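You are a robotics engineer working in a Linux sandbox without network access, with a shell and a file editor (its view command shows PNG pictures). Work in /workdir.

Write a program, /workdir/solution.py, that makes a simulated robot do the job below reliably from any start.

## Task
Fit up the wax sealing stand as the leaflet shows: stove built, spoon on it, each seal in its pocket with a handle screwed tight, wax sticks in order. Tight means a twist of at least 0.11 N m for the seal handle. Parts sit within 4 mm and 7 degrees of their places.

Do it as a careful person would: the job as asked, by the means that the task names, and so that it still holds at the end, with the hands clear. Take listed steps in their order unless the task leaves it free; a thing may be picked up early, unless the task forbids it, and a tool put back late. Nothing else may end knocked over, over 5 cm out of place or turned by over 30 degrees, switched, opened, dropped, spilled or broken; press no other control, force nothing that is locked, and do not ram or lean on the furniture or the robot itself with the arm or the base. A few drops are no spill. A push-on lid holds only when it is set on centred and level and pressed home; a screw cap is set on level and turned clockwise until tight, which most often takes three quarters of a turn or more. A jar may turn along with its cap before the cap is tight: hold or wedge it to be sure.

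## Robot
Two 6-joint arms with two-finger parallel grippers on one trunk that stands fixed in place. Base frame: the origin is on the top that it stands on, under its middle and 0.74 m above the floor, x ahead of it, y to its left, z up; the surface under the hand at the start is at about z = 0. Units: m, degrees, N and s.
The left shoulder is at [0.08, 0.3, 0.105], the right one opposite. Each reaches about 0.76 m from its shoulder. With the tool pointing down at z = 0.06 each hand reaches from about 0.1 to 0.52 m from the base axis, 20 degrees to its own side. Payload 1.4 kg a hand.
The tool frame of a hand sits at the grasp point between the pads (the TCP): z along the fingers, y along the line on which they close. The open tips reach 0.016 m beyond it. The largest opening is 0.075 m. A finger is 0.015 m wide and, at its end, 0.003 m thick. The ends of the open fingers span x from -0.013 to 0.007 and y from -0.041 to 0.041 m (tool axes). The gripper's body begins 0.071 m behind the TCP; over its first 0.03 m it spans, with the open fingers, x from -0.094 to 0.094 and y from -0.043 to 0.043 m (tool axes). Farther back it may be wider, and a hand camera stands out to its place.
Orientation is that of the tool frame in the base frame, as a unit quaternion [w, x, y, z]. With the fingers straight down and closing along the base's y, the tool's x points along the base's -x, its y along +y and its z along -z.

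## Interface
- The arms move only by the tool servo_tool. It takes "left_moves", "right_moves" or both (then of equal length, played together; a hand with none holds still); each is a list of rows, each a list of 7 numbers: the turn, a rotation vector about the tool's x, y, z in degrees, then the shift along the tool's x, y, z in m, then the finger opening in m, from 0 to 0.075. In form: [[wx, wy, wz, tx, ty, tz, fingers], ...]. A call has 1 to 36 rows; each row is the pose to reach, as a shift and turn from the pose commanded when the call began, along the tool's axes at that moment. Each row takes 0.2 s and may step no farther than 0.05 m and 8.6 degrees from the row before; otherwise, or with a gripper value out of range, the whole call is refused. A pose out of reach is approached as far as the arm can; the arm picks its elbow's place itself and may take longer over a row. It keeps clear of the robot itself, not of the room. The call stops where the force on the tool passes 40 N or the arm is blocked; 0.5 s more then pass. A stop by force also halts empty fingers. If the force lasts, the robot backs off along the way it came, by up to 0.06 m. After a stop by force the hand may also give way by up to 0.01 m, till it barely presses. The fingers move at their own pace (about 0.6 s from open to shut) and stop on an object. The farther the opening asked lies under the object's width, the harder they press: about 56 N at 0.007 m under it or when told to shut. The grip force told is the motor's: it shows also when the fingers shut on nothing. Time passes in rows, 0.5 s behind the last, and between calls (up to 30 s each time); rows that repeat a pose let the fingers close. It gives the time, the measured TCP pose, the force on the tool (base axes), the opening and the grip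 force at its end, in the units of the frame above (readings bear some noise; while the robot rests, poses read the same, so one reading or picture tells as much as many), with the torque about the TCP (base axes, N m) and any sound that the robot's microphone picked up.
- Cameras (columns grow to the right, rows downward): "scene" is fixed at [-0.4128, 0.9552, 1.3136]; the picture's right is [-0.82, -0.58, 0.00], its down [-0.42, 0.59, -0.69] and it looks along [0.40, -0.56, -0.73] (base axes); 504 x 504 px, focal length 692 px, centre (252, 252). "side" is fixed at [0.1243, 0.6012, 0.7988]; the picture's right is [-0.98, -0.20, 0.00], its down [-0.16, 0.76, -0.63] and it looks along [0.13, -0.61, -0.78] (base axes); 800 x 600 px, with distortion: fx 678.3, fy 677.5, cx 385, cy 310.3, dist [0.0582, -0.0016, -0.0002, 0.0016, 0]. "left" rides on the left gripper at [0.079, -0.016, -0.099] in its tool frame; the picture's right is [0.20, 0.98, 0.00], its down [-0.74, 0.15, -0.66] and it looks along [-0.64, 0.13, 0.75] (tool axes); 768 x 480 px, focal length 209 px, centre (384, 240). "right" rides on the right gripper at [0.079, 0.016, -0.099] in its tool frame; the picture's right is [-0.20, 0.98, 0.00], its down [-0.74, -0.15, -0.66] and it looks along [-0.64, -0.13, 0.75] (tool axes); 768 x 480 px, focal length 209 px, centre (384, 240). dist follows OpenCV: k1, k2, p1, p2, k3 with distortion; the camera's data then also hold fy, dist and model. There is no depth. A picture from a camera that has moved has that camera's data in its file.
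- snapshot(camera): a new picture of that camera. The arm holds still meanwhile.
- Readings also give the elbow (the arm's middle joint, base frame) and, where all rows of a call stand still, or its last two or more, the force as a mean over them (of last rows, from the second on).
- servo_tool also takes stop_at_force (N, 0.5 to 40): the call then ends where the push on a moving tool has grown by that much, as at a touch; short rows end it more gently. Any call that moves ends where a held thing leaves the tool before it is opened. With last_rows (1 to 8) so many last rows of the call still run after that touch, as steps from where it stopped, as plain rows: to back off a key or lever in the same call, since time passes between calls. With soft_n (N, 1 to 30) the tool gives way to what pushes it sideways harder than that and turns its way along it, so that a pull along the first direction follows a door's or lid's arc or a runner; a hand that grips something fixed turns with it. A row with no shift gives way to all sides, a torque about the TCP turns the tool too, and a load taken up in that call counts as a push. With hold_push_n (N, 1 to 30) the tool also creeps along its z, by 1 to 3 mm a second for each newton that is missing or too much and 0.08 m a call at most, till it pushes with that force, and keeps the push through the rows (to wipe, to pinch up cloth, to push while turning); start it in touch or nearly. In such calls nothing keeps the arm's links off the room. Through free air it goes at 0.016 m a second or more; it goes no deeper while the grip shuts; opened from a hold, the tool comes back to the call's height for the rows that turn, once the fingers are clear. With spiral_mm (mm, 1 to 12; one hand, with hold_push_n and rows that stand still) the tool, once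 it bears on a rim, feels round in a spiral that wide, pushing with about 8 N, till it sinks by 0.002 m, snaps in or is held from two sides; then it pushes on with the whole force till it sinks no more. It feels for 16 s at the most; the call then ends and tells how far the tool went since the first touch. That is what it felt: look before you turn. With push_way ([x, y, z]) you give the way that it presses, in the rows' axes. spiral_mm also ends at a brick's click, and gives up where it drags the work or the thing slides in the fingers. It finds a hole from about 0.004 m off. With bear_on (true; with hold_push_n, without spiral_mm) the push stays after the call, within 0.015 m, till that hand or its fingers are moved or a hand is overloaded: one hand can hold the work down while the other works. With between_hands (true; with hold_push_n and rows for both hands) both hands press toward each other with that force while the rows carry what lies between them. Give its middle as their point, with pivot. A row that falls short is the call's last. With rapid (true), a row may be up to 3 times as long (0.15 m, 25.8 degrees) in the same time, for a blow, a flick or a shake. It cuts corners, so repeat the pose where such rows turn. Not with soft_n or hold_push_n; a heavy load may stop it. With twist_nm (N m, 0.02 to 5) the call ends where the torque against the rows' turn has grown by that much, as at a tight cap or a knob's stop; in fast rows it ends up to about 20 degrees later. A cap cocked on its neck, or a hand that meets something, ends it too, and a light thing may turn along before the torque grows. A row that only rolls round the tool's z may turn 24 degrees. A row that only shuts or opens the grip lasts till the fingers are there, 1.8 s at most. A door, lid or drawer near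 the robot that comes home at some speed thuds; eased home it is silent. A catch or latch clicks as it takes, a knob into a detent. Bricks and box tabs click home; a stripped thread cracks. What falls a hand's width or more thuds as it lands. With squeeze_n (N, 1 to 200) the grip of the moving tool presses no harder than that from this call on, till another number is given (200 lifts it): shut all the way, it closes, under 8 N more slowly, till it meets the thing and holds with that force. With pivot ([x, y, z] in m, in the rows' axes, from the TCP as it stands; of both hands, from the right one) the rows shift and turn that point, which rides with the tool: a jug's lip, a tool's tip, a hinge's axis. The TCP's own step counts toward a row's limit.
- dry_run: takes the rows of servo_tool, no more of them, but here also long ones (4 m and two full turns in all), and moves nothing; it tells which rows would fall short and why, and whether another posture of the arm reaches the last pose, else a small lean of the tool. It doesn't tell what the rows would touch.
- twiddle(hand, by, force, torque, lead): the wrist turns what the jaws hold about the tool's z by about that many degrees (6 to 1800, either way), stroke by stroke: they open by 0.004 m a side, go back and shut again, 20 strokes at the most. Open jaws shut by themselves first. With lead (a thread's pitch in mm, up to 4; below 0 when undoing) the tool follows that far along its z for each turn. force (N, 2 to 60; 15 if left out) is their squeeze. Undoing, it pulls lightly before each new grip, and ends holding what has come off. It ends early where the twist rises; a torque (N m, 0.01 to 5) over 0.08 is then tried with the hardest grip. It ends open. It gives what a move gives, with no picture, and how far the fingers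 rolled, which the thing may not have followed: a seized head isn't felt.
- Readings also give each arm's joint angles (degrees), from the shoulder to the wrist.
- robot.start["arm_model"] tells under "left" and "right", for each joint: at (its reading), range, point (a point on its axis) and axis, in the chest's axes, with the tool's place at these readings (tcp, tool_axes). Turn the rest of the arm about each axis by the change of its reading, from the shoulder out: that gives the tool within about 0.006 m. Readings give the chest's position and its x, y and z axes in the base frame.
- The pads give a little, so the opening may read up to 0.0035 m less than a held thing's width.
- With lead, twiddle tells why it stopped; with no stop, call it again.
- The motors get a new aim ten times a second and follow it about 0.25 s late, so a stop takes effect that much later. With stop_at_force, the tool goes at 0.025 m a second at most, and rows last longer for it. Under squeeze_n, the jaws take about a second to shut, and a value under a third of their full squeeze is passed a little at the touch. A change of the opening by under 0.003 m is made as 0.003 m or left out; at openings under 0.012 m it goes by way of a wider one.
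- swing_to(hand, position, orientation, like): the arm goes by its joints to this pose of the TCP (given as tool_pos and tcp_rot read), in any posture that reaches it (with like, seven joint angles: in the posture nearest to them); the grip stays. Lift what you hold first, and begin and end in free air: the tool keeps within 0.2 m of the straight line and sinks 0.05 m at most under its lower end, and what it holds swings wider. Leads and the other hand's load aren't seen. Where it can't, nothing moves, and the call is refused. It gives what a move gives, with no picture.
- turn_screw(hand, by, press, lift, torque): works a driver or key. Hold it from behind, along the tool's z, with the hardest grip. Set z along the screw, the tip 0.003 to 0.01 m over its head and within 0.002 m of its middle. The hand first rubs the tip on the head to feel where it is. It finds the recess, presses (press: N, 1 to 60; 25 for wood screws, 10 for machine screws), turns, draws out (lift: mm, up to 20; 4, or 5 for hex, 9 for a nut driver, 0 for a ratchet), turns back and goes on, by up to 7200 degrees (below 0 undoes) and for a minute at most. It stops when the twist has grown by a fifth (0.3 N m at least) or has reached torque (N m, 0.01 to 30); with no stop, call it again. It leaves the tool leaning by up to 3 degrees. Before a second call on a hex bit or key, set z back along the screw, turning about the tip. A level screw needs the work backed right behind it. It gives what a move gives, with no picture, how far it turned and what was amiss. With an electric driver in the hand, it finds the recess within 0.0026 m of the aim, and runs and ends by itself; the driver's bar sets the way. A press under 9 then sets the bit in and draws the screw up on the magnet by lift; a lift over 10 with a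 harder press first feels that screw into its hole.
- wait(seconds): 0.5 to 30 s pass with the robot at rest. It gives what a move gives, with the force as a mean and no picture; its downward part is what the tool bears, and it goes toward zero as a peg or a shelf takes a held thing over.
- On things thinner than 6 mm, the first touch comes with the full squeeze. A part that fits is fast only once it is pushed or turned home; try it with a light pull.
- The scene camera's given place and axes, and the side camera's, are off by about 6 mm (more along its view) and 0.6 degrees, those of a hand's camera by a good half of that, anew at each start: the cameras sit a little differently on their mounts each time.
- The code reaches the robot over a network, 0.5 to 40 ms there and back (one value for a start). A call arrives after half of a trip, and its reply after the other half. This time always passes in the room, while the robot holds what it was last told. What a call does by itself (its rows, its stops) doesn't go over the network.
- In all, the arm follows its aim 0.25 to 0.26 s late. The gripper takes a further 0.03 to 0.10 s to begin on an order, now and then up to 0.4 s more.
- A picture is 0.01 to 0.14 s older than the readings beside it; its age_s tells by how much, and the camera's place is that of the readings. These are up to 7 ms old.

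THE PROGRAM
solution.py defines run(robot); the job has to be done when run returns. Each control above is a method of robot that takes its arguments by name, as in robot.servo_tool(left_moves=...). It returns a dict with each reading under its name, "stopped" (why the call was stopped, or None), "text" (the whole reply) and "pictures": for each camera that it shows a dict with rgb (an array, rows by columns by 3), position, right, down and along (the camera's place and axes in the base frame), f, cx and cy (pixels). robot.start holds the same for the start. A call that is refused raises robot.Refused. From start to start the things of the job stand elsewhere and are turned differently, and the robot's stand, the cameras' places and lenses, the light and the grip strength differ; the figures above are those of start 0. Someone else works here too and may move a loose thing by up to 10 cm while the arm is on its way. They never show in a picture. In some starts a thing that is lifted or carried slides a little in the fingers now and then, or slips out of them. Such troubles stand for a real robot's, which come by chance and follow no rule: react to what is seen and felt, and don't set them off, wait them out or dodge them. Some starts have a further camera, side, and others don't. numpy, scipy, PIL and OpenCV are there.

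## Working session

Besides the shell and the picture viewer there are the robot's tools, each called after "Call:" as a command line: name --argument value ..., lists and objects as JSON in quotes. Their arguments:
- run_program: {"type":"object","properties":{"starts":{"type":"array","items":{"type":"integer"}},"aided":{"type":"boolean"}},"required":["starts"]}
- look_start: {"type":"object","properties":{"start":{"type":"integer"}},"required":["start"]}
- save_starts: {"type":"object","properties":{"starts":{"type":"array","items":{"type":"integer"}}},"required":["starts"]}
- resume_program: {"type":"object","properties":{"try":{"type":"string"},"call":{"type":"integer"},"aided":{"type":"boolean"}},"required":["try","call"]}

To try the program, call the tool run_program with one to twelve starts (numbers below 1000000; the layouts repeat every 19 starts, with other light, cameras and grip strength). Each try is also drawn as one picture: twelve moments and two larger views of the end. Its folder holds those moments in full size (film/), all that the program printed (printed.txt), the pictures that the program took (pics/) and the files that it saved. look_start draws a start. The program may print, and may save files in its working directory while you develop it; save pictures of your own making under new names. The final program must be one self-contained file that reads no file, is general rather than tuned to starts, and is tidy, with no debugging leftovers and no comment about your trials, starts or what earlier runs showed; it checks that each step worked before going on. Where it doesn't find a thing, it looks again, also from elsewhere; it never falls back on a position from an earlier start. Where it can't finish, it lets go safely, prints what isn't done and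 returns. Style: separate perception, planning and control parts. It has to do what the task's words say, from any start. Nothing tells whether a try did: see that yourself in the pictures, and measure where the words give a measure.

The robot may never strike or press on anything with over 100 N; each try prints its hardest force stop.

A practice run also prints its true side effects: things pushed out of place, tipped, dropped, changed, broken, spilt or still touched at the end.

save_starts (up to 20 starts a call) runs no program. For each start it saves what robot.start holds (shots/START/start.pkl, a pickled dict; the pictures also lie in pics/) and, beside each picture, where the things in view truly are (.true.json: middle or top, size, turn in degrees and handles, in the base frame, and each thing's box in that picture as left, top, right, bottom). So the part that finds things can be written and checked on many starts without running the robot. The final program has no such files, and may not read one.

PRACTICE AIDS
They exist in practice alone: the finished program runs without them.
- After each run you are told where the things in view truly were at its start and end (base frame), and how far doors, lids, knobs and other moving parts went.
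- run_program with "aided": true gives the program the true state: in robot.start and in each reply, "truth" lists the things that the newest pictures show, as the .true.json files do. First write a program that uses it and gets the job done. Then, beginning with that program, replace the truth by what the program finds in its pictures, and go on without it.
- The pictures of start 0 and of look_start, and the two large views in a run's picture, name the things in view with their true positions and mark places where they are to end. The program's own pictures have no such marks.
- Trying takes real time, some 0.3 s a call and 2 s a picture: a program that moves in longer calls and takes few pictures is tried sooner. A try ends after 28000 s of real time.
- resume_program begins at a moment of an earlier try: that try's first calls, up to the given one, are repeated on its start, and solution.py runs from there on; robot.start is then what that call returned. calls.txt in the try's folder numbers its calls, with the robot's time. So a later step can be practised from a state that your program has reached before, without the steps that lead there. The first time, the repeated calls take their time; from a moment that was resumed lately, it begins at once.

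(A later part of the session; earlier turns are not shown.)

```bash
cd /workdir; cat src/70_skills.py src/80_job.py; cat xp.py dev.py tmp/sub.py
```

```text
def ramp(*stages):
    """A stroke through stages, each a tool pose, a force, and the number of rows that lead to it."""
    stroke = [stages[0][:2]]
    for (start, before, _), (end, after, rows) in zip(stages, stages[1:]):
        stroke += [(nudged(start, gap(end, start) * share), before + (after - before) * share)
                   for share in np.arange(1, rows + 1) / rows]
    return stroke


class Worker:
    """The two arms, one at work and one parked, and what they can do with a part."""

    PUSH = 2.0  # N: enough to feel a part into its seat, too little to shove the stand

    def __init__(self, robot, scene):
        self.scene = scene
        self.arms = [Arm(robot, side, scene) for side in ('right', 'left')]

    # ---- getting about

    def park(self, arm):
        if np.abs(arm.kinematics.parked - arm.joints).max() > rad(5):
            arm.follow(plan_route(arm, arm.kinematics.parked, arm.fingers, Relief(self.scene.bodies())))

    def use(self, arm):
        if arm is not self.arms[0]:
            self.park(self.arms[0])
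            self.arms.reverse()

    def get_bearings(self):
        """Have each arm find the stand and calibrate itself on it; returns the pictures taken."""
        pictures = []
        for arm in self.arms:
            arm.follow(joint_steps(arm.joints, arm.joints - rad([0, 16, -6, 0, 0, 0])))
        for arm in self.arms[::-1]:
            side = np.sign(arm.kinematics.base[1])

            def move(x, y, z, roll, pitch):
                yaw = heading(np.array([x, side * y]) - arm.calibration.state[:2]) + side * rad(roll)
                arm.follow(joint_steps(arm.joints, arm.path_of(tool_pose((x, side * y, z), yaw, rad(pitch)))))

            for view in (-0.06, 0.13, 0.17, 10, 10), (-0.09, 0.05, 0.18, 20, 15), (-0.08, 0.2, 0.18, -20, 15):
                move(*view)
                if arm.find_stand():
                    break
            else:
                raise Trouble('the stand is not in sight')
            for view in (-0.05, 0.05, 0.15, 40, 25), (-0.11, 0.08, 0.15, -20, 10), (-0.04, 0.11, 0.15, 10, 25):
                move(*view)
                pictures.append(arm.look())
            self.scene.robot = frame(np.r_[arm.calibration.state[:2] - arm.kinematics.base, 0])
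            if arm is not self.arms[0]:
                self.park(arm)
        return pictures

    def survey(self, points, distance, times, pictures=(), least=1):
        """Add to pictures till each point is seen so many times, from different sides and within a distance."""
        relief = Relief(self.scene.bodies())
        lookouts = Lookouts(self.arms, points, distance, relief)
        pictures = [picture for picture in pictures if picture.located]
        for picture in pictures:
            lookouts.note(picture)
        while lookout := lookouts.next(self.arms[0], times, least):
            arm, tool = lookout
            try:
                self.use(arm)
                arm.fingers = FULL_OPENING
                arm.travel(tool)
            except Refusal:
                continue
            if arm.look().located:
                pictures.append(arm.picture)
                lookouts.note(arm.picture)
        return pictures

    # ---- taking and letting go

    def pick(self, part, plan):
        arm, pictures = plan.arm, []
        self.use(arm)
        arm.fingers = min(plan.width + 2 * FINGER_ROOM, FULL_OPENING)
        arm.travel(backed(part.pose @ plan.grasp, HOVER))
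        for height in (HOVER, 0.012, 0, 0, 0):
            if pictures:
                arm.line(backed(part.pose @ plan.grasp, height))
            pictures.append(arm.look())
            before = part.pose
            fit = self.scene.track(part, pictures)
            miss = gap(arm.tool, backed(part.pose @ plan.grasp, height))
            log('  pick', height, fmt(miss), 'fit', fmt(gap(part.pose, before)), fit.count, '%.2f' % fit.support, pictures[-1].counts)
            if fit.support < 0.3:
                arm.line(backed(arm.tool, HOVER - height))
                part.pose = None
                raise Trouble(f'the {part.kind.name} is not where it was')
            if height == 0 and np.linalg.norm(miss[:3]) < 0.0016:
                break
        arm.grip(0, part.kind.squeeze)
        arm.load = Load(part, inv(arm.tool) @ part.pose)
        arm.load.pose[1, 3] -= carry(arm.load.pose, plan.grasp[:3, 3])[1]
        part.pose = None
        log('  gripped', arm.opening, plan.width)
        if not -0.0045 < arm.opening - plan.width < 0.002:
            self.let_go(arm)
            raise Trouble(f'the {part.kind.name} is not gripped as planned')
        self.regard(arm)
        arm.line(backed(arm.tool, 0.008), backed(arm.tool, HOVER), step=0.008)
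        self.regard(arm)

    def regard(self, arm):
        """See how the part sits in the fingers now."""
        picture, load = arm.look(), arm.load
        fit = fit_in_hand(load.part.kind.shape, load.pose, picture)
        log('   in hand', fmt(gap(fit.pose, load.pose)), fit.count, '%.2f' % fit.support)
        load.pose = fit.pose

    def let_go(self, arm):
        """Open the fingers and back off; returns pictures of the part from both places."""
        part, part.pose = arm.load.part, arm.held
        arm.load = None
        arm.grip(min(arm.opening + 0.002 + 2 * FINGER_ROOM, FULL_OPENING))
        pictures = [arm.look()]
        self.back_off(arm)
        return pictures + [arm.look()]

    @staticmethod
    def back_off(arm):
        for height in (HOVER, 0.02, 0.01):
            if arm.kinematics.room(arm.calibration.joints_for(backed(arm.tool, height))[0]) > 0:
                return arm.line(backed(arm.tool, height), step=0.008)

    def set_down(self, arm, target):
        """Put the held part on the ground at a pose."""
        arm.travel(backed(target @ inv(arm.load.pose), 0.015))
        self.regard(arm)
        tool, grip = target @ inv(arm.load.pose), np.zeros(3)
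        arm.press(ramp((arm.tool, 0 * Z, 0), (shifted(tool, 0.003 * Z), 0 * Z, 3), (tool, -Z, 3), (tool, 0 * Z, 1)), grip)
        return self.let_go(arm)

    # ---- fitting

    def insert(self, arm, seat, turn):
        """Feel the held part into its seat: leaning, so that its low edge dips in, sliding it home, then upright."""
        def tool(ahead, height, lean):
            return feeling_pose(self.scene.stand @ seat.pose @ turn, seat, lead, ahead, height, lean) @ inv(arm.load.pose)

        leads = plan_lead(arm, seat, self.scene.stand @ seat.pose @ turn, Relief(self.scene.bodies()))
        back, push = -0.002 * bool(seat.tilt), -self.PUSH * Z
        for attempt in range(4):
            lead = leads[attempt % len(leads)]
            clear = 0.003 + np.abs(np.sin(seat.tilt)) * np.abs(arm.load.part.kind.shape.solids[0].rings[0]).max()
            if attempt:
                arm.line(tool(back, clear + 0.006, 1))
            else:
                arm.travel(tool(back, clear + 0.008, 1))
            self.regard(arm)
            arm.settle(lambda: tool(back, clear, 1), 0.0016 if seat.tilt else 0.001)
            log('  hover', deg(heading(lead)).round(), fmt(gap(arm.tool, tool(back, clear, 1))), arm.picture.counts, self.scene.landmarks.stand * 1e3)
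            slide, foot = self.PUSH * lead * bool(seat.tilt), arm.load.pose[:3, 3]
            stages = [(arm.tool, 0 * Z, 0), (tool(back, 0, 1), 0 * Z, 2), (tool(back, 0, 1), push, 2)]
            if seat.tilt:
                stages += [(tool(0.0005, -0.001, 1), push + slide, 6), (tool(0.0005, -0.003, 0), push + slide / 3, 6)]
            arm.press(ramp(*stages, (tool(0, -min(seat.depth, 0.006), 0), push, 3)), foot)
            self.scene.landmarks.doubt_stand(0.001)
            self.regard(arm)
            log('  felt', fmt(gap(arm.tool, tool(0, 0, 0))), arm.force, self.scene.landmarks.stand * 1e3)
            if gap(arm.tool, tool(0, 0, 0))[2] < -min(0.0025, seat.depth / 2):
                arm.press(ramp((arm.tool, push, 0), (tool(0, -seat.depth, 0), push, 2 + int(seat.depth / 0.004))), foot)
                arm.look()
                log('  down', fmt(gap(arm.tool, tool(0, 0, 0))), arm.force, self.scene.landmarks.stand * 1e3)
                arm.press(ramp((arm.tool, push, 0), (arm.tool, 0 * Z, 2)), foot)
                return
            arm.press(ramp((arm.tool, push, 0), (arm.tool, 0 * Z, 1), (shifted(arm.tool, 0.008 * Z), 0 * Z, 3)), foot)
        raise Trouble(f'the {arm.load.part.kind.name} does not go in')

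    def tighten(self, handle):
        """Screw a handle down stroke by stroke. The light grip slips before the thread can be overloaded."""
        arm, arc = plan_strokes(self.arms, self.scene.pose(handle), Relief(self.scene.bodies([handle])))
        if arm is None:
            raise Trouble('no arm can turn the handle')
        self.use(arm)
        opening, angle = 0.026 + 2 * FINGER_ROOM, rad(7.5) * (len(arc) - 1)
        arm.fingers = opening
        arm.travel(backed(self.scene.pose(handle) @ arc[0], 0.025))
        arm.look()
        log('  strokes', arm.side, len(arc), deg(arm.path_of(self.scene.pose(handle) @ arc[[0, -1]])).round().tolist())
        bulb, twists = carry(inv(arc[0]), 0.055 * Z), []
        for stroke in range(int(6 * 2 * np.pi / angle)):
            arm.settle(lambda: self.scene.pose(handle) @ arc[0], 0.0025) if not stroke else arm.look()
            miss = gap(arm.tool, self.scene.pose(handle) @ arc[0])
            arm.grip(0, 25)
            arm.press([(tool, -Z) for tool in self.scene.pose(handle) @ arc], bulb)
            twists.append(arm.moment[2])
            log('   stroke', stroke, fmt(miss), arm.opening, '%.2f' % twists[-1], self.scene.landmarks.stand * 1e3, true_at(handle, self.scene))
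            arm.grip(opening)
            self.scene.landmarks.doubt_stand(0.0003)
            if twists[-1] - np.median(twists) > 0.13:
                break
            handle.pose = shifted(handle.pose, -PITCH * angle / (2 * np.pi) * Z)
            arm.follow(arm.path_of(self.scene.pose(handle) @ arc[-2::-1]))
        self.back_off(arm)


# ================================================================================================= the job's steps

class Job:
    def __init__(self, robot):
        self.scene = Scene()
        self.worker = Worker(robot, self.scene)
        self.seats = {}

    def take_stock(self):
        pictures = self.worker.survey(self.scene.ground(0.05), 0.31, 1, self.worker.get_bearings(), 3)

    def plan(self, parts, seat):
        """The part that goes to a seat most easily, and the plan for it; one is staged first if none can go."""
        for _ in range(3):
            options = []
            for part in parts:
                targets, relief = self.scene.stand @ seat.pose @ part.kind.symmetry, Relief(self.scene.bodies([part]))
                options.append((part, targets, relief, plan_move(self.worker.arms, part.kind, part.pose, targets, relief)))
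            direct = [(part, plan) for part, _, _, plan in options if plan]
            if direct:
                return min(direct, key=lambda option: option[1].cost)
            for part, targets, relief, _ in options:
                plan = plan_staging(self.worker.arms, part.kind, part.pose, targets, relief)
                if plan:
                    log(' staging', part.kind.name, plan.arm.side, plan.target[:3, 3] * 1e3)
                    self.worker.pick(part, plan)
                    self.scene.track(part, self.worker.set_down(plan.arm, plan.target))
                    break
            else:
                break
        raise Trouble(f'no way to take the {parts[0].kind.name} to its place')

    def fit(self, kind, seat):
        """Bring a loose part of a kind to its seat."""
        part, plan = self.plan([part for part in self.scene.parts if part.kind is kind and not part.seated], seat)
        log(kind.name, plan.arm.side, '%.2f' % plan.cost, deg(plan.arm.path_of(np.array([part.pose, plan.target]) @ plan.grasp)).round().tolist())
        turn = inv(self.scene.stand @ seat.pose) @ plan.target
        self.worker.pick(part, plan)
        self.worker.insert(plan.arm, seat, turn)
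        pictures = self.worker.let_go(plan.arm)
        target = self.scene.stand @ seat.pose @ turn
        fit = fit_shape(kind.shape, target, doubt([0.002] * 3, [3] * 3), [(p, p.pose) for p in pictures], self.scene.screens(part))
        part.pose, part.seated = seat.pose @ turn, True
        log('  seated', fmt(gap(fit.pose, target)), fit.count, '%.2f' % fit.support, true_at(part, self.scene))
        return part

    def do(self):
        self.take_stock()
        self.fit(TEA_LIGHT, LIGHT_SEAT)
        for seat in sorted(LEG_SEATS, key=lambda seat: -seat.pose[0, 3]):
            self.fit(LEG, seat)
        self.fit(PLATE, PLATE_SEAT)
        for name, seat in SEAL_SEATS.items():
            self.fit(SEALS[name], seat)
        for seat in SEAL_SEATS.values():
            self.worker.tighten(self.fit(HANDLE, Seat(seat.pose @ raised(HANDLE_TIGHT + THREAD), 0.005, -rad(8))))
        self.fit(SPOON, SPOON_SEAT)
        for colour, seat in STICK_SEATS.items():
            self.fit(STICKS[colour], seat)
        self.worker.park(self.worker.arms[0])
"""helpers for experiments"""
import sys,time,pickle,traceback
from main import *
from dev import Logged
np.set_printoptions(suppress=True,precision=1,linewidth=200)
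LOG=[]
def say(*a):
    with open('my.txt','a') as f: print(*a,file=f)
def fmt(g): return f'{g[:3]*1e3} {deg(g[3:])}'
def view(a,x,y,z,roll=0,pitch=0):
    return tool_pose([x,y,z],heading(np.array([x,y])-a.calibration.state[:2])+rad(roll),rad(pitch))
def anchor(a):
    sg=1 if a.side=='left' else -1
    a.line(view(a,-0.05,sg*0.29,0.17,0,5),view(a,-0.06,sg*0.13,0.17,sg*10,5),step=.03)
    assert a.find_stand()
    for v in [(-.04,sg*.04,.15,sg*40,20),(-.1,sg*.08,.14,-sg*20,5),(-.02,sg*.1,.14,sg*10,25)]:
        try: a.line(view(a,*v),step=.03,turn=rad(6));a.look()
        except Trouble: say('unreachable',v)
def settle(a,T,tol=.001,n=4):
    for k in range(n):
        a.line(T);a.look();e=gap(a.tool,T);say('   settle',fmt(e))
        if np.linalg.norm(e[:3])<tol: break
def truth(robot,name,near=None):
    S=np.array([t['centre'] for t in robot.start['truth'] if t['name']=='sealing stand'][0])*[1,1,0]
    for n,k,r in robot.log[::-1]:
        c=[t for t in r.get('truth',[]) if t['name']==name]
        if c:
            t=min(c,key=lambda t:np.linalg.norm((t['centre']-S)[:2]-near[:2])) if near is not None else c[0]
            return '(%.0f %.0f %.0f y%.0f t%.0f)'%(*(np.array(t['centre'])-S)*1e3,t['yaw'],t['tilt'])
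def wrapped(go):
    def run(robot):
        robot=Logged(robot);with_truth(robot)
        try: go(robot)
        except Exception: say(traceback.format_exc())
        finally: robot.save();pickle.dump(PICS,open('pics.pkl','wb'))
    return run
def ramp(a,b,n):
    g=gap(b[0],a[0]);return [(nudged(a[0],g*k/n),a[1]+(b[1]-a[1])*k/n) for k in range(0,n+1)]

def true_parts(robot,scene):
    """seed the scene from the truth"""
    T={}
    for n,k,r in robot.log:
        for t in r.get('truth',[]): T[(t['name'],)+tuple(np.round(np.array(t['centre'][:2])/.01))]=t
    S=np.array([t['centre'] for t in T.values() if t['name']=='sealing stand'][0])*[1,1,0]
    
    K={'tea light':TEA_LIGHT,'stove plate':PLATE,'seal handle':HANDLE,'melting spoon':SPOON,'stove leg':LEG,'sealing wax stick':STICKS['red'],**{k.name:k for k in SEALS.values()}}
    for t in T.values():
        if t['name'] not in K: continue
        k=K[t['name']];c=np.array(t['centre'])-S;R=spin(Z,rad(t['yaw']+{'hexagon seal':30,'oval seal':90,'melting spoon':180}.get(t['name'],0)))@spin(Y,rad(t['tilt']))
        if any(p.kind.name[-5:]==k.name[-5:] and np.linalg.norm(carry(p.pose,k.middle)-c)<.01 for p in scene.parts): continue
        k=STICKS[['blue','red','green'][int(round((c[0]+.03)/.045))]] if 'stick' in t['name'] else k
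        scene.parts.append(Part(k,frame(c-R@k.middle,R)))
def reyaw(scene,part,pics):
    k=part.kind;c=carry(part.pose,k.middle);best=None
    for a in rad(np.arange(0,360,10)):
        P=turned(part.pose,Z*a,c)
        f=fit_shape(k.shape,P,doubt([.002]*3,[3,3,6],lever=P[:3,:3]@k.middle),[(p,p.pose) for p in pics],reaches=(4,2))
        if best is None or f.support>best.support: best=f
    part.pose=best.pose;say('reyaw',best.support,best.count)
def in_hand(a):
    p=a.look();k=a.load.part.kind
    f=fit_shape(k.shape,a.load.pose,doubt([.0007,.0003,.0007],[.5,1.5,.5],lever=-a.load.pose[:3,3]),[(p,p.mount)])
    say('   in hand',fmt(gap(f.pose,a.load.pose)),f.count,'%.2f'%f.support);a.load.pose=f.pose
def pick(scene,part,plan):
    a=plan.arm;a.fingers=min(plan.width+2*FINGER_ROOM,.075)
    a.travel(backed(part.pose@plan.grasp,HOVER));pics=[]
    for h in (None,.012,0,0):
        if h is not None: a.line(backed(part.pose@plan.grasp,h))
        pics.append(a.look());f=scene.track(part,pics);e=gap(a.tool,backed(part.pose@plan.grasp,HOVER if h is None else h))
        say('  pick',h,fmt(e),f.count,'%.2f'%f.support,pics[-1].counts)
        if h==0 and np.linalg.norm(e[:3])<.0015: break
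    r=a.grip(0,part.kind.squeeze);a.load=Load(part,inv(a.tool)@part.pose);a.load.pose[1,3]-=carry(a.load.pose,plan.grasp[:3,3])[1];part.pose=None
    say('  gripped',a.opening,r[a.side+'_gripper_force']);in_hand(a)
    a.line(backed(a.tool,HOVER));in_hand(a)

import main
_f0=main.Arm.follow
def _follow(s,path,**o):
    q0=s.joints.copy();r=_f0(s,path,**o)
    with open('moves.txt','a') as f: print(int(s.side=='left'),*s.joints,*(s.joints-q0),*(s.aim-s.joints),*s.slack,*(s.joints-s.calibration.PLAY*s.slack-path[-1]),*s.bias,file=f)
    return r
main.Arm.follow=_follow

PICS=[]
_l0=main.Arm.look
def _look(s,picture=None):
    p=_l0(s,picture);p.call=len(s.robot.log)-1
    PICS.append(dict(call=p.call,side=s.side,pose=p.pose,mount=p.mount,opening=p.opening,located=p.located,counts=p.counts,stand=s.scene.landmarks.stand.copy(),tool=s.tool,load=s.load and (s.load.part.kind.name,s.load.pose.copy())));return p
main.Arm.look=_look
def with_truth(robot):
    def TRUE(part,scene):
        n='sealing wax stick' if 'stick' in part.kind.name else part.kind.name
        return truth(robot,n,carry(scene.pose(part),part.kind.middle)) if 'truth' in robot.start else ''
    main.TRUE=TRUE
import pickle, time, copy
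class Logged:
    """logs every call; pictures are left out (they are in pics/)"""
    def __init__(s,robot): s._r=robot; s.log=[('start',{},robot.start)]; s.start=robot.start; s.Refused=robot.Refused
    def __getattr__(s,n):
        f=getattr(s._r,n)
        def g(**k):
            r=f(**k); q=dict(r); q['wall']=time.time()
            if 'pictures' in q: q['pictures']={c:{a:b for a,b in p.items() if a!='rgb'} for c,p in r['pictures'].items()}
            s.log.append((n,k,q)); return r
        return g
    def save(s): pickle.dump(s.log,open('log.pkl','wb'))
def sub(f,a,b,n=1):
    f='/workdir/src/'+f if not f.startswith('/') else f
    s=open(f).read();assert s.count(a)>=1,(f,a);open(f,'w').write(s.replace(a,b,n))
def between(f,a,b,new):
    f='/workdir/src/'+f;s=open(f).read();i=s.index(a);j=s.index(b,i) if b else len(s);open(f,'w').write(s[:i]+new+s[j:])
```

```bash
cd /workdir; cat tmp/t_find.py tmp/allfind.sh ds2.py solution.py tmp/offplan.py; ls runs; ls runs/017_start22 | head; cat runs/017_start22/my.txt | head -30
```

```text
from ds2 import *
import time
G=gt()
def parts():
    return [Part(k) for k in [*STICKS.values(),*[LEG]*3,*[HANDLE]*3,SPOON,PLATE,TEA_LIGHT,*SEALS.values()]]
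def scene_for(P,r):
    sc=Scene();sc.landmarks.stand=P[-1].meta['stand'];sc.unseen=[]
    L=pickle.load(open(glob.glob(f'/workdir/runs/{r}*')[0]+'/log.pkl','rb'))
    S=[t['centre'] for n,k,x in L for t in x.get('truth',[]) if t['name']=='sealing stand'][0];sc.robot=frame([-S[0],-S[1],0])
    sc.place_leaflet(P)
    return sc
if __name__=='__main__':
  if 'q' in sys.argv[1]: main.log=lambda *a:None
  for r in [RUNS[int(i)] for i in sys.argv[2:]]:
    P,T=load(r);P=[p for p in P if p.located]
    if 's' in sys.argv[1]: P=P[:int(open(f'runs/{r}/my.txt').read().split()[1])-2]
    sc=scene_for(P,r);sc.parts=parts();t0=time.time()
    Finder(sc,P).find(sc.parts);print(r,len(P),'%.0fs'%(time.time()-t0));out=[]
    for p in sc.parts:
        if p.pose is None: out.append(p.kind.name+' MISSING');continue
        c=carry(p.pose,p.kind.middle);n='sealing wax stick' if 'stick' in p.kind.name else p.kind.name
        t=min([t for t in T if t['name']==n],key=lambda t:np.linalg.norm(t['centre']-c),default=None)
        out.append('%s %s t%.0f/%s'%(p.kind.name[:3]+n[-3:],t and ((c-t['centre'])*1e3).round().astype(int),deg(angle_between(p.pose[:3,2],Z)),t and t['tilt']))
    print('  ',' | '.join(o for o in out if 'v' in sys.argv[1] or not re.search(r'(ick|leg|eal) .[-01 ]*. t0.0',o)),flush=True)
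(./py tmp/t_find.py q 0 1 2 3 > tmp/o1.txt; ./py tmp/t_find.py qs 0 1 2 3 >> tmp/o1.txt) & (./py tmp/t_find.py q 4 5 6 7 > tmp/o2.txt; ./py tmp/t_find.py qs 4 5 6 7 >> tmp/o2.txt); wait; cat tmp/o1.txt tmp/o2.txt | sed 's/\[ */[/g; s/  */ /g'
import sys,pickle,glob,json
sys.path.insert(0,'/workdir')
from main import *
import main
main.log=lambda *a:print(*a)
def load(run,sel=None):
    d=glob.glob(f'/workdir/runs/{run}*')[0];L=pickle.load(open(d+'/log.pkl','rb'));M=pickle.load(open(d+'/pics.pkl','rb'))
    files=[f for f in sorted(glob.glob(d+'/pics/*.png'),key=lambda f:int(f.split('/')[-1].split('_')[0])) if '/000_' not in f]
    snaps=[i for i,l in enumerate(L) if l[0]=='snapshot'];assert len(files)==len(snaps),(len(files),len(snaps));F=dict(zip(snaps,files));P=[]
    for n,m in enumerate(M):
        if sel is not None and n not in sel: continue
        data=dict(L[m['call']][2]['pictures'][m['side']]);data['rgb']=cv2.imread(F[m['call']])[...,::-1]
        p=Picture(data,m['mount'],m['opening']);p.pose,p.located,p.meta,p.file,p.n=m['pose'],m['located'],m,F[m['call']],n;P.append(p)
    T={}
    for n,k,r in L:
        for t in r.get('truth',[]): T.setdefault((t['name'],)+tuple(np.round(np.array(t['centre'][:2])/.01)),t)
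    S=[np.array(t['centre'])*[1,1,0] for t in T.values() if t['name']=='sealing stand']
    return P,[dict(t,centre=np.array(t['centre'])-S[0]) for t in T.values()] if S else []
RUNS=['017_start%d'%i for i in (22,24,27,28,29,31,33,37)]
def crop(p,c,size=60,zoom=3,draw=()):
    u=p.project(np.array([c]))[0];A=np.array([[zoom,0,size*zoom/2-zoom*u[0]],[0,zoom,size*zoom/2-zoom*u[1]]])
    im=cv2.warpAffine(np.clip(p.rgb,0,255).astype(np.uint8)[...,::-1].copy(),A,(int(size*zoom),)*2,flags=cv2.INTER_CUBIC)
    for shape,pose,col in draw:
        pts,_=shape.outline(carry(inv(pose),p.pose[:3,3]))
        for q in p.project(carry(pose,pts))@A[:,:2].T+A[:,2]: cv2.circle(im,tuple(np.round(q).astype(int)),0,col,-1)
    return im
def grid(ims,cols,out):
    ims=list(ims)+[0*ims[0]]*(-len(ims)%cols);cv2.imwrite(out,np.vstack([np.hstack(ims[i:i+cols]) for i in range(0,len(ims),cols)]))
KINDS={k.name:k for k in [TEA_LIGHT,PLATE,HANDLE,SPOON,LEG,*SEALS.values(),*STICKS.values()]}
def gt(): return {**pickle.load(open('/workdir/tmp/gt0.pkl','rb')),**pickle.load(open('/workdir/tmp/gt1.pkl','rb'))}
import sys; sys.path.insert(0,'/workdir')
from xp import *
@wrapped
def run(robot):
    job=Job(robot);sc,w=job.scene,job.worker
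    P=w.survey(sc.ground(.05),.31,1,w.get_bearings(),3);say('survey',len(PICS))
    true_parts(robot,sc);sc.unseen=[]
    PP=np.array([carry(p.pose,p.kind.middle) for p in sc.parts if p.kind is not LEG and "stick" not in p.kind.name])
    P=w.survey(PP,.22,2,P);say('close',len(PICS),len(PP),np.sum([p.shows(PP,.22) for p in P],0),[p['located'] for p in PICS].count(False))
import sys,pickle,time,json,glob
sys.path.insert(0,'/workdir')
from xp import *
import main
main.log=lambda *a:print(*a)
class R: pass
def make(i):
    r=R();r.start=pickle.load(open(f'/workdir/shots/{i}/start.pkl','rb'))
    import tools_cam
    T=tools_cam.truth(i);T=list(T.values()) if isinstance(T,dict) else T
    r.log=[('s',{},{'truth':T})];job=Job(r);true_parts(r,job.scene)
    S=np.array([t['centre'] for t in T if t['name']=='sealing stand'][0])
    for a in job.worker.arms: a.calibration.state[:2]=a.kinematics.base-S[:2];a.joints=a.kinematics.parked
    job.scene.robot=frame([-S[0],-S[1],0])
    job.scene.leaflet=leaflet_shape(.42),frame([0,-.02,0])
    job.scene.unseen=[]
    return job
if __name__=='__main__':
  for i in map(int,sys.argv[1:]):
    job=make(i);sc=job.scene;t0=time.time();out=[]
    steps=[(TEA_LIGHT,LIGHT_SEAT)]+[(LEG,s) for s in sorted(LEG_SEATS,key=lambda s:-s.pose[0,3])]+[(PLATE,PLATE_SEAT)]+[(SEALS[n],s) for n,s in SEAL_SEATS.items()]+[(HANDLE,Seat(s.pose@raised(.022),.005,-rad(8))) for s in SEAL_SEATS.values()]+[(SPOON,SPOON_SEAT)]+[(STICKS[c],s) for c,s in STICK_SEATS.items()]
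    for kind,seat in steps:
        parts=[p for p in sc.parts if p.kind is kind and not p.seated]
        if not parts: out.append(kind.name[:5]+':none');continue
        txt=kind.name[:6]+':'
        for _ in range(3):
            opts=[]
            for p in parts:
                tg,rl=sc.stand@seat.pose@kind.symmetry,Relief(sc.bodies([p]));opts.append((p,tg,rl,plan_move(job.worker.arms,kind,p.pose,tg,rl)))
            d=[(p,pl) for p,_,_,pl in opts if pl]
            if d:
                p,pl=min(d,key=lambda o:o[1].cost);txt+='%s%.1f'%(pl.arm.side[0],pl.cost);p.pose,p.seated=pl.target,True;break
            for p,tg,rl,_ in opts:
                pl=plan_staging(job.worker.arms,kind,p.pose,tg,rl)
                if pl: txt+='S%s%.1f>'%(pl.arm.side[0],pl.cost);p.pose=pl.target;break
            else: txt+='FAIL';break
        if kind is HANDLE and p.seated:
            a,arc=plan_strokes(job.worker.arms,p.pose,Relief(sc.bodies([p])));txt+='/%s%d'%(a.side[0],len(arc)) if a else '/NONE'
        out.append(txt)
    print(i,' '.join(out),'%.0fs'%(time.time()-t0),flush=True)
005_start0
005_start1
005_start14
005_start6
010_start0
011_start0
012_start0
013_start0
014_start0
015_start0
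016_start0
016_start1
016_start2
016_start3
016_start4
016_start5
017_start22
017_start24
017_start27
017_start28
017_start29
017_start31
017_start33
017_start37
calls.txt
film
film.png
log.pkl
moves.txt
my.txt
pics
pics.pkl
printed.txt
solution.py
survey 16
close 22 9 [2 2 2 2 2 2 3 2 2] 0
```

```bash
cd /workdir; cat tmp/o1.txt tmp/o2.txt | sed 's/\[ */[/g; s/  */ /g' | cut -c1-330
```

```text
 42 tea light 0.55/56 -0.2 0.0 -0.1 | 0.0 -0.4 -0.0 [0.3 0.9 0.58] [1.5 1.2 0.55] [6.5 5.3 0.47] 0.8s
 46 tea light 0.63/31 -0.3 0.0 -0.0 | 0.0 -0.6 -0.0 [3.1 2.4 0.64] [3.9 6.3 0.48] [7.0 11.3 0.42] 0.8s
 56 stove leg 0.64/32 -0.0 0.0 0.0 | 0.0 -0.0 -0.0 [5.8 3.8 0.55] [7.5 10.0 0.51] [9.6 5.2 0.68] 0.8s
 68 stove leg 0.62/30 0.0 0.1 -0.0 | -0.0 0.0 0.0 [0.6 2.6 0.60] [3.0 7.9 0.61] [26.8 18.5 0.42] 0.8s
 72 stove leg 0.53/18 0.0 0.0 -0.0 | -0.0 0.0 0.0 [5.1 5.0 0.53] [7.2 8.3 0.57] [17.8 13.2 0.16] 0.7s
 83 stove leg 0.79/30 0.2 -0.0 -0.0 | 0.0 0.1 -0.0 [2.1 4.8 0.76] [2.0 6.7 0.81] [11.4 15.1 0.51] 0.4s
 93 stove plate 0.78/151 0.0 0.0 -0.0 | 0.0 0.0 -0.0 [0.1 0.0 0.78] [0.2 0.0 0.78] [0.4 0.2 0.78] 0.8s
 97 stove plate 0.70/151 -0.0 0.0 0.0 | -0.0 -0.1 -0.0 [0.2 0.2 0.71] [0.0 0.1 0.70] [16.1 25.7 0.31] 0.8s
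107 square seal 0.74/53 0.0 -0.0 -0.0 | 0.0 0.0 0.0 [0.3 0.3 0.74] [1.4 6.4 0.62] [1.7 13.0 0.47] 0.6s
117 hexagon seal 0.65/61 0.0 -0.1 -0.0 | 0.0 -0.0 -0.0 [0.9 0.4 0.63] [2.3 6.0 0.51] [2.9 14.1 0.48] 0.8s
121 hexagon seal 0.52/36 -0.0 -0.0 -0.0 | -0.0 -0.1 -0.0 [1.5 5.1 0.27] [6.9 7.6 0.38] [12.1 10.7 0.38] 0.8s
131 oval seal 0.61/56 -0.1 0.0 -0.0 | 0.0 -0.1 0.0 [0.7 0.3 0.61] [8.2 10.0 0.31] [4.8 11.0 0.36] 0.9s
143 seal handle 0.58/66 2.7 -0.2 -4.0 | 0.1 1.7 -0.0 [1.3 2.6 0.57] [0.4 6.7 0.57] [16.7 11.8 0.55] 1.0s
147 seal handle 0.67/66 2.0 -0.1 -3.7 | 0.1 1.2 -0.0 [5.6 3.5 0.66] [3.3 8.5 0.48] [16.0 15.5 0.28] 1.1s
170 seal handle 0.64/71 0.1 -0.1 -0.1 | 0.1 0.1 -0.1 [2.3 3.9 0.69] [4.1 5.5 0.55] [4.7 11.6 0.50] 1.0s
174 seal handle 0.65/71 0.0 -0.1 0.1 | 0.0 -0.0 -0.0 [1.3 1.4 0.64] [2.5 2.9 0.60] [3.7 3.0 0.66] 1.0s
201 seal handle 0.61/70 -0.1 -0.0 0.1 | 0.0 -0.2 -0.0 [2.4 0.3 0.64] [1.2 3.2 0.68] [5.8 12.0 0.50] 1.0s
205 seal handle 0.62/70 -0.1 0.0 0.1 | -0.0 -0.2 0.0 [0.5 0.7 0.63] [1.9 8.3 0.60] [7.8 6.5 0.50] 1.0s
228 melting spoon 0.71/46 0.0 -0.0 -0.1 | 0.3 -0.0 -0.1 [0.2 0.7 0.72] [16.6 10.1 0.54] [19.5 11.6 0.61] 0.8s
238 red wax stick 0.66/70 -0.2 0.1 0.1 | -0.0 -0.1 0.0 [2.5 1.3 0.74] [6.3 5.0 0.65] [11.8 2.7 0.54] 0.9s
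248 green wax stick 0.74/72 -0.0 0.0 0.0 | -0.1 -0.0 -0.0 [3.2 0.9 0.81] [3.8 0.9 0.78] [7.8 1.3 0.70] 0.6s
252 green wax stick 0.65/55 0.1 0.0 -0.1 | 0.0 0.1 0.0 [0.8 0.3 0.65] [12.6 9.8 0.52] [13.5 14.9 0.44] 0.9s
262 blue wax stick 0.65/73 -0.0 0.1 -0.0 | -0.0 -0.0 0.0 [4.8 1.7 0.69] [4.7 6.5 0.64] [2.1 4.7 0.67] 0.9s
 44 tea light 0.60/56 -0.0 0.0 0.0 | -0.0 -0.2 0.0 [0.3 0.6 0.62] [1.3 0.2 0.56] [5.2 2.7 0.56] 0.8s
 54 stove leg 0.76/32 0.0 0.0 -0.0 | 0.0 0.0 -0.0 [1.7 0.2 0.76] [0.7 4.5 0.80] [21.7 15.0 0.05] 0.6s
 66 stove leg 0.71/14 0.1 0.2 -0.1 | -0.1 0.1 0.0 [7.4 4.9 0.56] [7.3 10.0 0.64] [21.4 15.0 0.00] 0.6s
 70 stove leg 0.64/30 -0.0 0.1 -0.0 | -0.0 -0.0 0.0 [3.3 5.0 0.51] [4.8 9.7 0.57] [28.5 19.8 0.45] 0.8s
 81 stove leg 0.82/30 -0.2 0.1 0.1 | -0.1 -0.1 0.0 [1.4 0.7 0.82] [1.8 2.5 0.80] [9.6 6.4 0.79] 0.6s
 85 stove leg 0.79/30 0.2 0.0 -0.0 | -0.0 0.2 0.0 [2.0 4.7 0.74] [4.7 9.8 0.67] [11.3 15.1 0.56] 0.4s
 95 stove plate 0.73/151 -0.0 0.0 0.1 | -0.0 -0.0 -0.0 [0.4 0.1 0.74] [0.1 0.1 0.74] [0.8 0.3 0.74] 0.8s
105 square seal 0.67/53 -0.0 -0.0 0.0 | 0.0 -0.0 0.0 [0.2 1.0 0.66] [2.0 7.2 0.56] [10.9 13.8 0.37] 0.8s
109 square seal 0.65/35 0.0 -0.0 -0.0 | -0.0 0.0 0.0 [1.0 1.4 0.66] [2.1 10.4 0.41] [4.0 15.0 0.38] 0.8s
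119 hexagon seal 0.65/61 -0.0 -0.0 -0.0 | -0.0 -0.1 -0.0 [1.1 0.1 0.66] [2.3 6.2 0.56] [2.9 14.4 0.48] 0.8s
129 oval seal 0.67/56 -0.0 -0.0 -0.0 | 0.0 -0.1 -0.0 [0.2 0.2 0.65] [1.6 0.5 0.65] [3.0 4.0 0.55] 0.9s
141 seal handle 0.60/68 2.7 -0.2 -1.8 | 0.1 -0.5 -0.0 [6.2 3.8 0.53] [11.9 9.9 0.56] [2.2 7.9 0.55] 1.0s
145 seal handle 0.57/66 2.1 -0.2 -3.3 | 0.1 0.7 -0.1 [2.1 2.0 0.57] [1.9 4.2 0.57] [16.2 10.7 0.52] 1.0s
149 seal handle 0.65/66 1.9 -0.1 -3.6 | 0.1 0.7 -0.0 [5.6 3.5 0.64] [3.3 8.4 0.49] [15.8 15.1 0.26] 1.0s
172 seal handle 0.68/71 -0.0 -0.1 0.1 | 0.1 -0.0 -0.0 [1.3 1.7 0.68] [3.0 4.6 0.62] [4.9 11.0 0.51] 1.0s
193 seal handle 0.60/99 0.1 -0.1 -0.2 | 0.0 0.1 -0.1 [1.8 0.9 0.62] [2.4 1.3 0.60] [0.9 0.4 0.58] 1.1s
203 seal handle 0.58/70 -0.1 0.0 -0.0 | -0.0 -0.0 0.0 [1.7 0.2 0.59] [1.3 3.3 0.60] [6.3 12.1 0.52] 1.0s
226 melting spoon 0.71/45 -0.0 0.0 0.0 | -0.1 0.0 0.0 [3.8 3.7 0.65] [9.4 5.6 0.60] [6.6 14.5 0.24] 0.8s
236 red wax stick 0.40/46 -0.0 -0.1 0.0 | 0.0 -0.0 -0.0 [6.2 5.0 0.38] [13.3 9.9 0.32] [15.9 14.9 0.38] 0.8s
240 red wax stick 0.60/53 0.1 0.0 -0.1 | -0.0 0.1 0.0 [4.8 4.8 0.58] [6.0 4.2 0.63] [21.4 11.3 0.39] 0.9s
250 green wax stick 0.67/72 -0.2 0.0 0.0 | -0.0 -0.1 0.0 [7.8 4.6 0.61] [4.4 0.3 0.59] [11.1 3.9 0.62] 0.9s
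260 blue wax stick 0.79/73 -0.3 0.1 0.1 | -0.1 -0.2 -0.0 [0.4 0.8 0.80] [5.8 4.7 0.77] [0.9 6.9 0.67] 0.7s
```

```bash
cd /workdir; sh tmp/allfind.sh | cut -c1-400
```

```text
017_start22 22 9s
 seadle [0 0 0] t84/85 | seadle [1 0 0] t84/85 | seadle [0 1 1] t84/85 | meloon [1 0 -1] t3/4 | stoate [-6 -3 0] t0/0 | teaght [0 1 1] t0/0
017_start24 24 9s
 seadle [-1 0 0] t84/85 | seadle [0 1 1] t84/84 | seadle [0 -1 0] t94/94 | meloon [0 0 0] t3/4 | stoate [4 -6 0] t0/0 | teaght [0 0 1] t1/0
017_start27 25 9s
 seadle [1 0 0] t85/85 | seadle [1 1 -1] t84/85 | seadle [1 0 0] t84/84 | meloon [0 0 -1] t8/10 | stoate [6 1 0] t0/0 | teaght [0 1 0] t3/0
017_start28 25 9s
 seadle [0 1 1] t84/84 | seadle [0 0 1] t84/84 | seadle [1 0 0] t84/84 | meloon [0 0 -1] t2/4 | stoate [4 6 1] t16/16 | teaght [0 0 1] t0/0
017_start22 14 9s
 seadle [0 0 -1] t85/85 | seadle [1 0 -1] t84/85 | seadle [0 -1 0] t84/85 | meloon [1 0 -1] t3/4 | stoate [-6 -3 0] t0/0 | teaght [0 1 1] t0/0
017_start24 14 8s
 seadle [0 1 1] t84/84 | seadle [-1 0 1] t84/85 | seadle [-1 -1 0] t95/94 | meloon [0 0 0] t3/4 | stoate [4 -6 0] t0/0 | teaght [0 1 1] t0/0
017_start27 14 7s
 seadle [0 0 0] t85/85 | seadle [0 1 0] t84/85 | seadle [1 0 0] t84/84 | meloon [0 0 -1] t8/10 | stoate [6 1 0] t0/0 | teaght [0 1 0] t2/0
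017_start28 16 8s
 seadle [0 0 1] t84/84 | seadle [0 0 1] t84/84 | seadle [1 0 0] t84/84 | meloon [0 -1 -1] t3/4 | stoate [4 6 1] t16/16 | teaght [1 0 1] t3/0
017_start29 24 10s
 redick [1 0 0] t7/6 | seadle [0 0 1] t84/85 | seadle [0 1 0] t84/84 | seadle [1 0 -2] t101/101 | meloon [1 1 0] t36/39 | stoate [5 -4 1] t14/14 | teaght [0 0 1] t0/0
017_start31 23 8s
 seadle [-1 0 0] t95/95 | seadle [0 -1 0] t84/85 | seadle [0 0 0] t84/85 | meloon [0 0 -1] t3/4 | stoate [6 2 1] t15/15 | teaght [0 0 2] t2/0
017_start33 23 9s
 stoleg [-1 0 1] t1/0 | seadle [0 0 1] t84/85 | seadle [1 0 1] t84/84 | seadle [0 1 1] t84/85 | meloon [1 0 0] t21/20 | stoate [4 6 0] t0/0 | teaght [-1 0 1] t25/25
017_start37 24 8s
 seadle [0 0 0] t84/85 | seadle [0 0 0] t77/77 | seadle [0 0 0] t85/84 | meloon [0 -1 0] t31/23 | stoate [-1 6 0] t0/0 | teaght [0 0 1] t0/0
017_start29 15 7s
 redick [0 0 0] t7/6 | seadle [0 1 1] t84/84 | seadle [1 0 1] t84/85 | seadle [1 0 -2] t102/101 | meloon [1 0 -1] t37/39 | stoate [5 -4 1] t14/14 | teaght [0 0 1] t0/0
017_start31 15 6s
 seadle [0 -1 -1] t84/85 | seadle [1 0 0] t84/85 | seadle [-1 0 0] t95/95 | meloon [0 0 -1] t3/4 | stoate [6 2 1] t15/15 | teaght [0 0 1] t0/0
017_start33 14 6s
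 stoleg [-1 0 1] t1/0 | seadle [0 0 1] t84/85 | seadle [0 0 0] t84/85 | seadle [1 0 0] t84/84 | meloon [1 0 0] t22/20 | stoate [4 6 0] t0/0 | teaght [-1 1 0] t25/25
017_start37 14 6s
 seadle [0 0 0] t84/85 | seadle [0 0 0] t77/77 | seadle [0 -1 0] t84/84 | meloon [0 -1 -1] t22/23 | stoate [-1 6 0] t0/0 | teaght [0 0 1] t0/0
```

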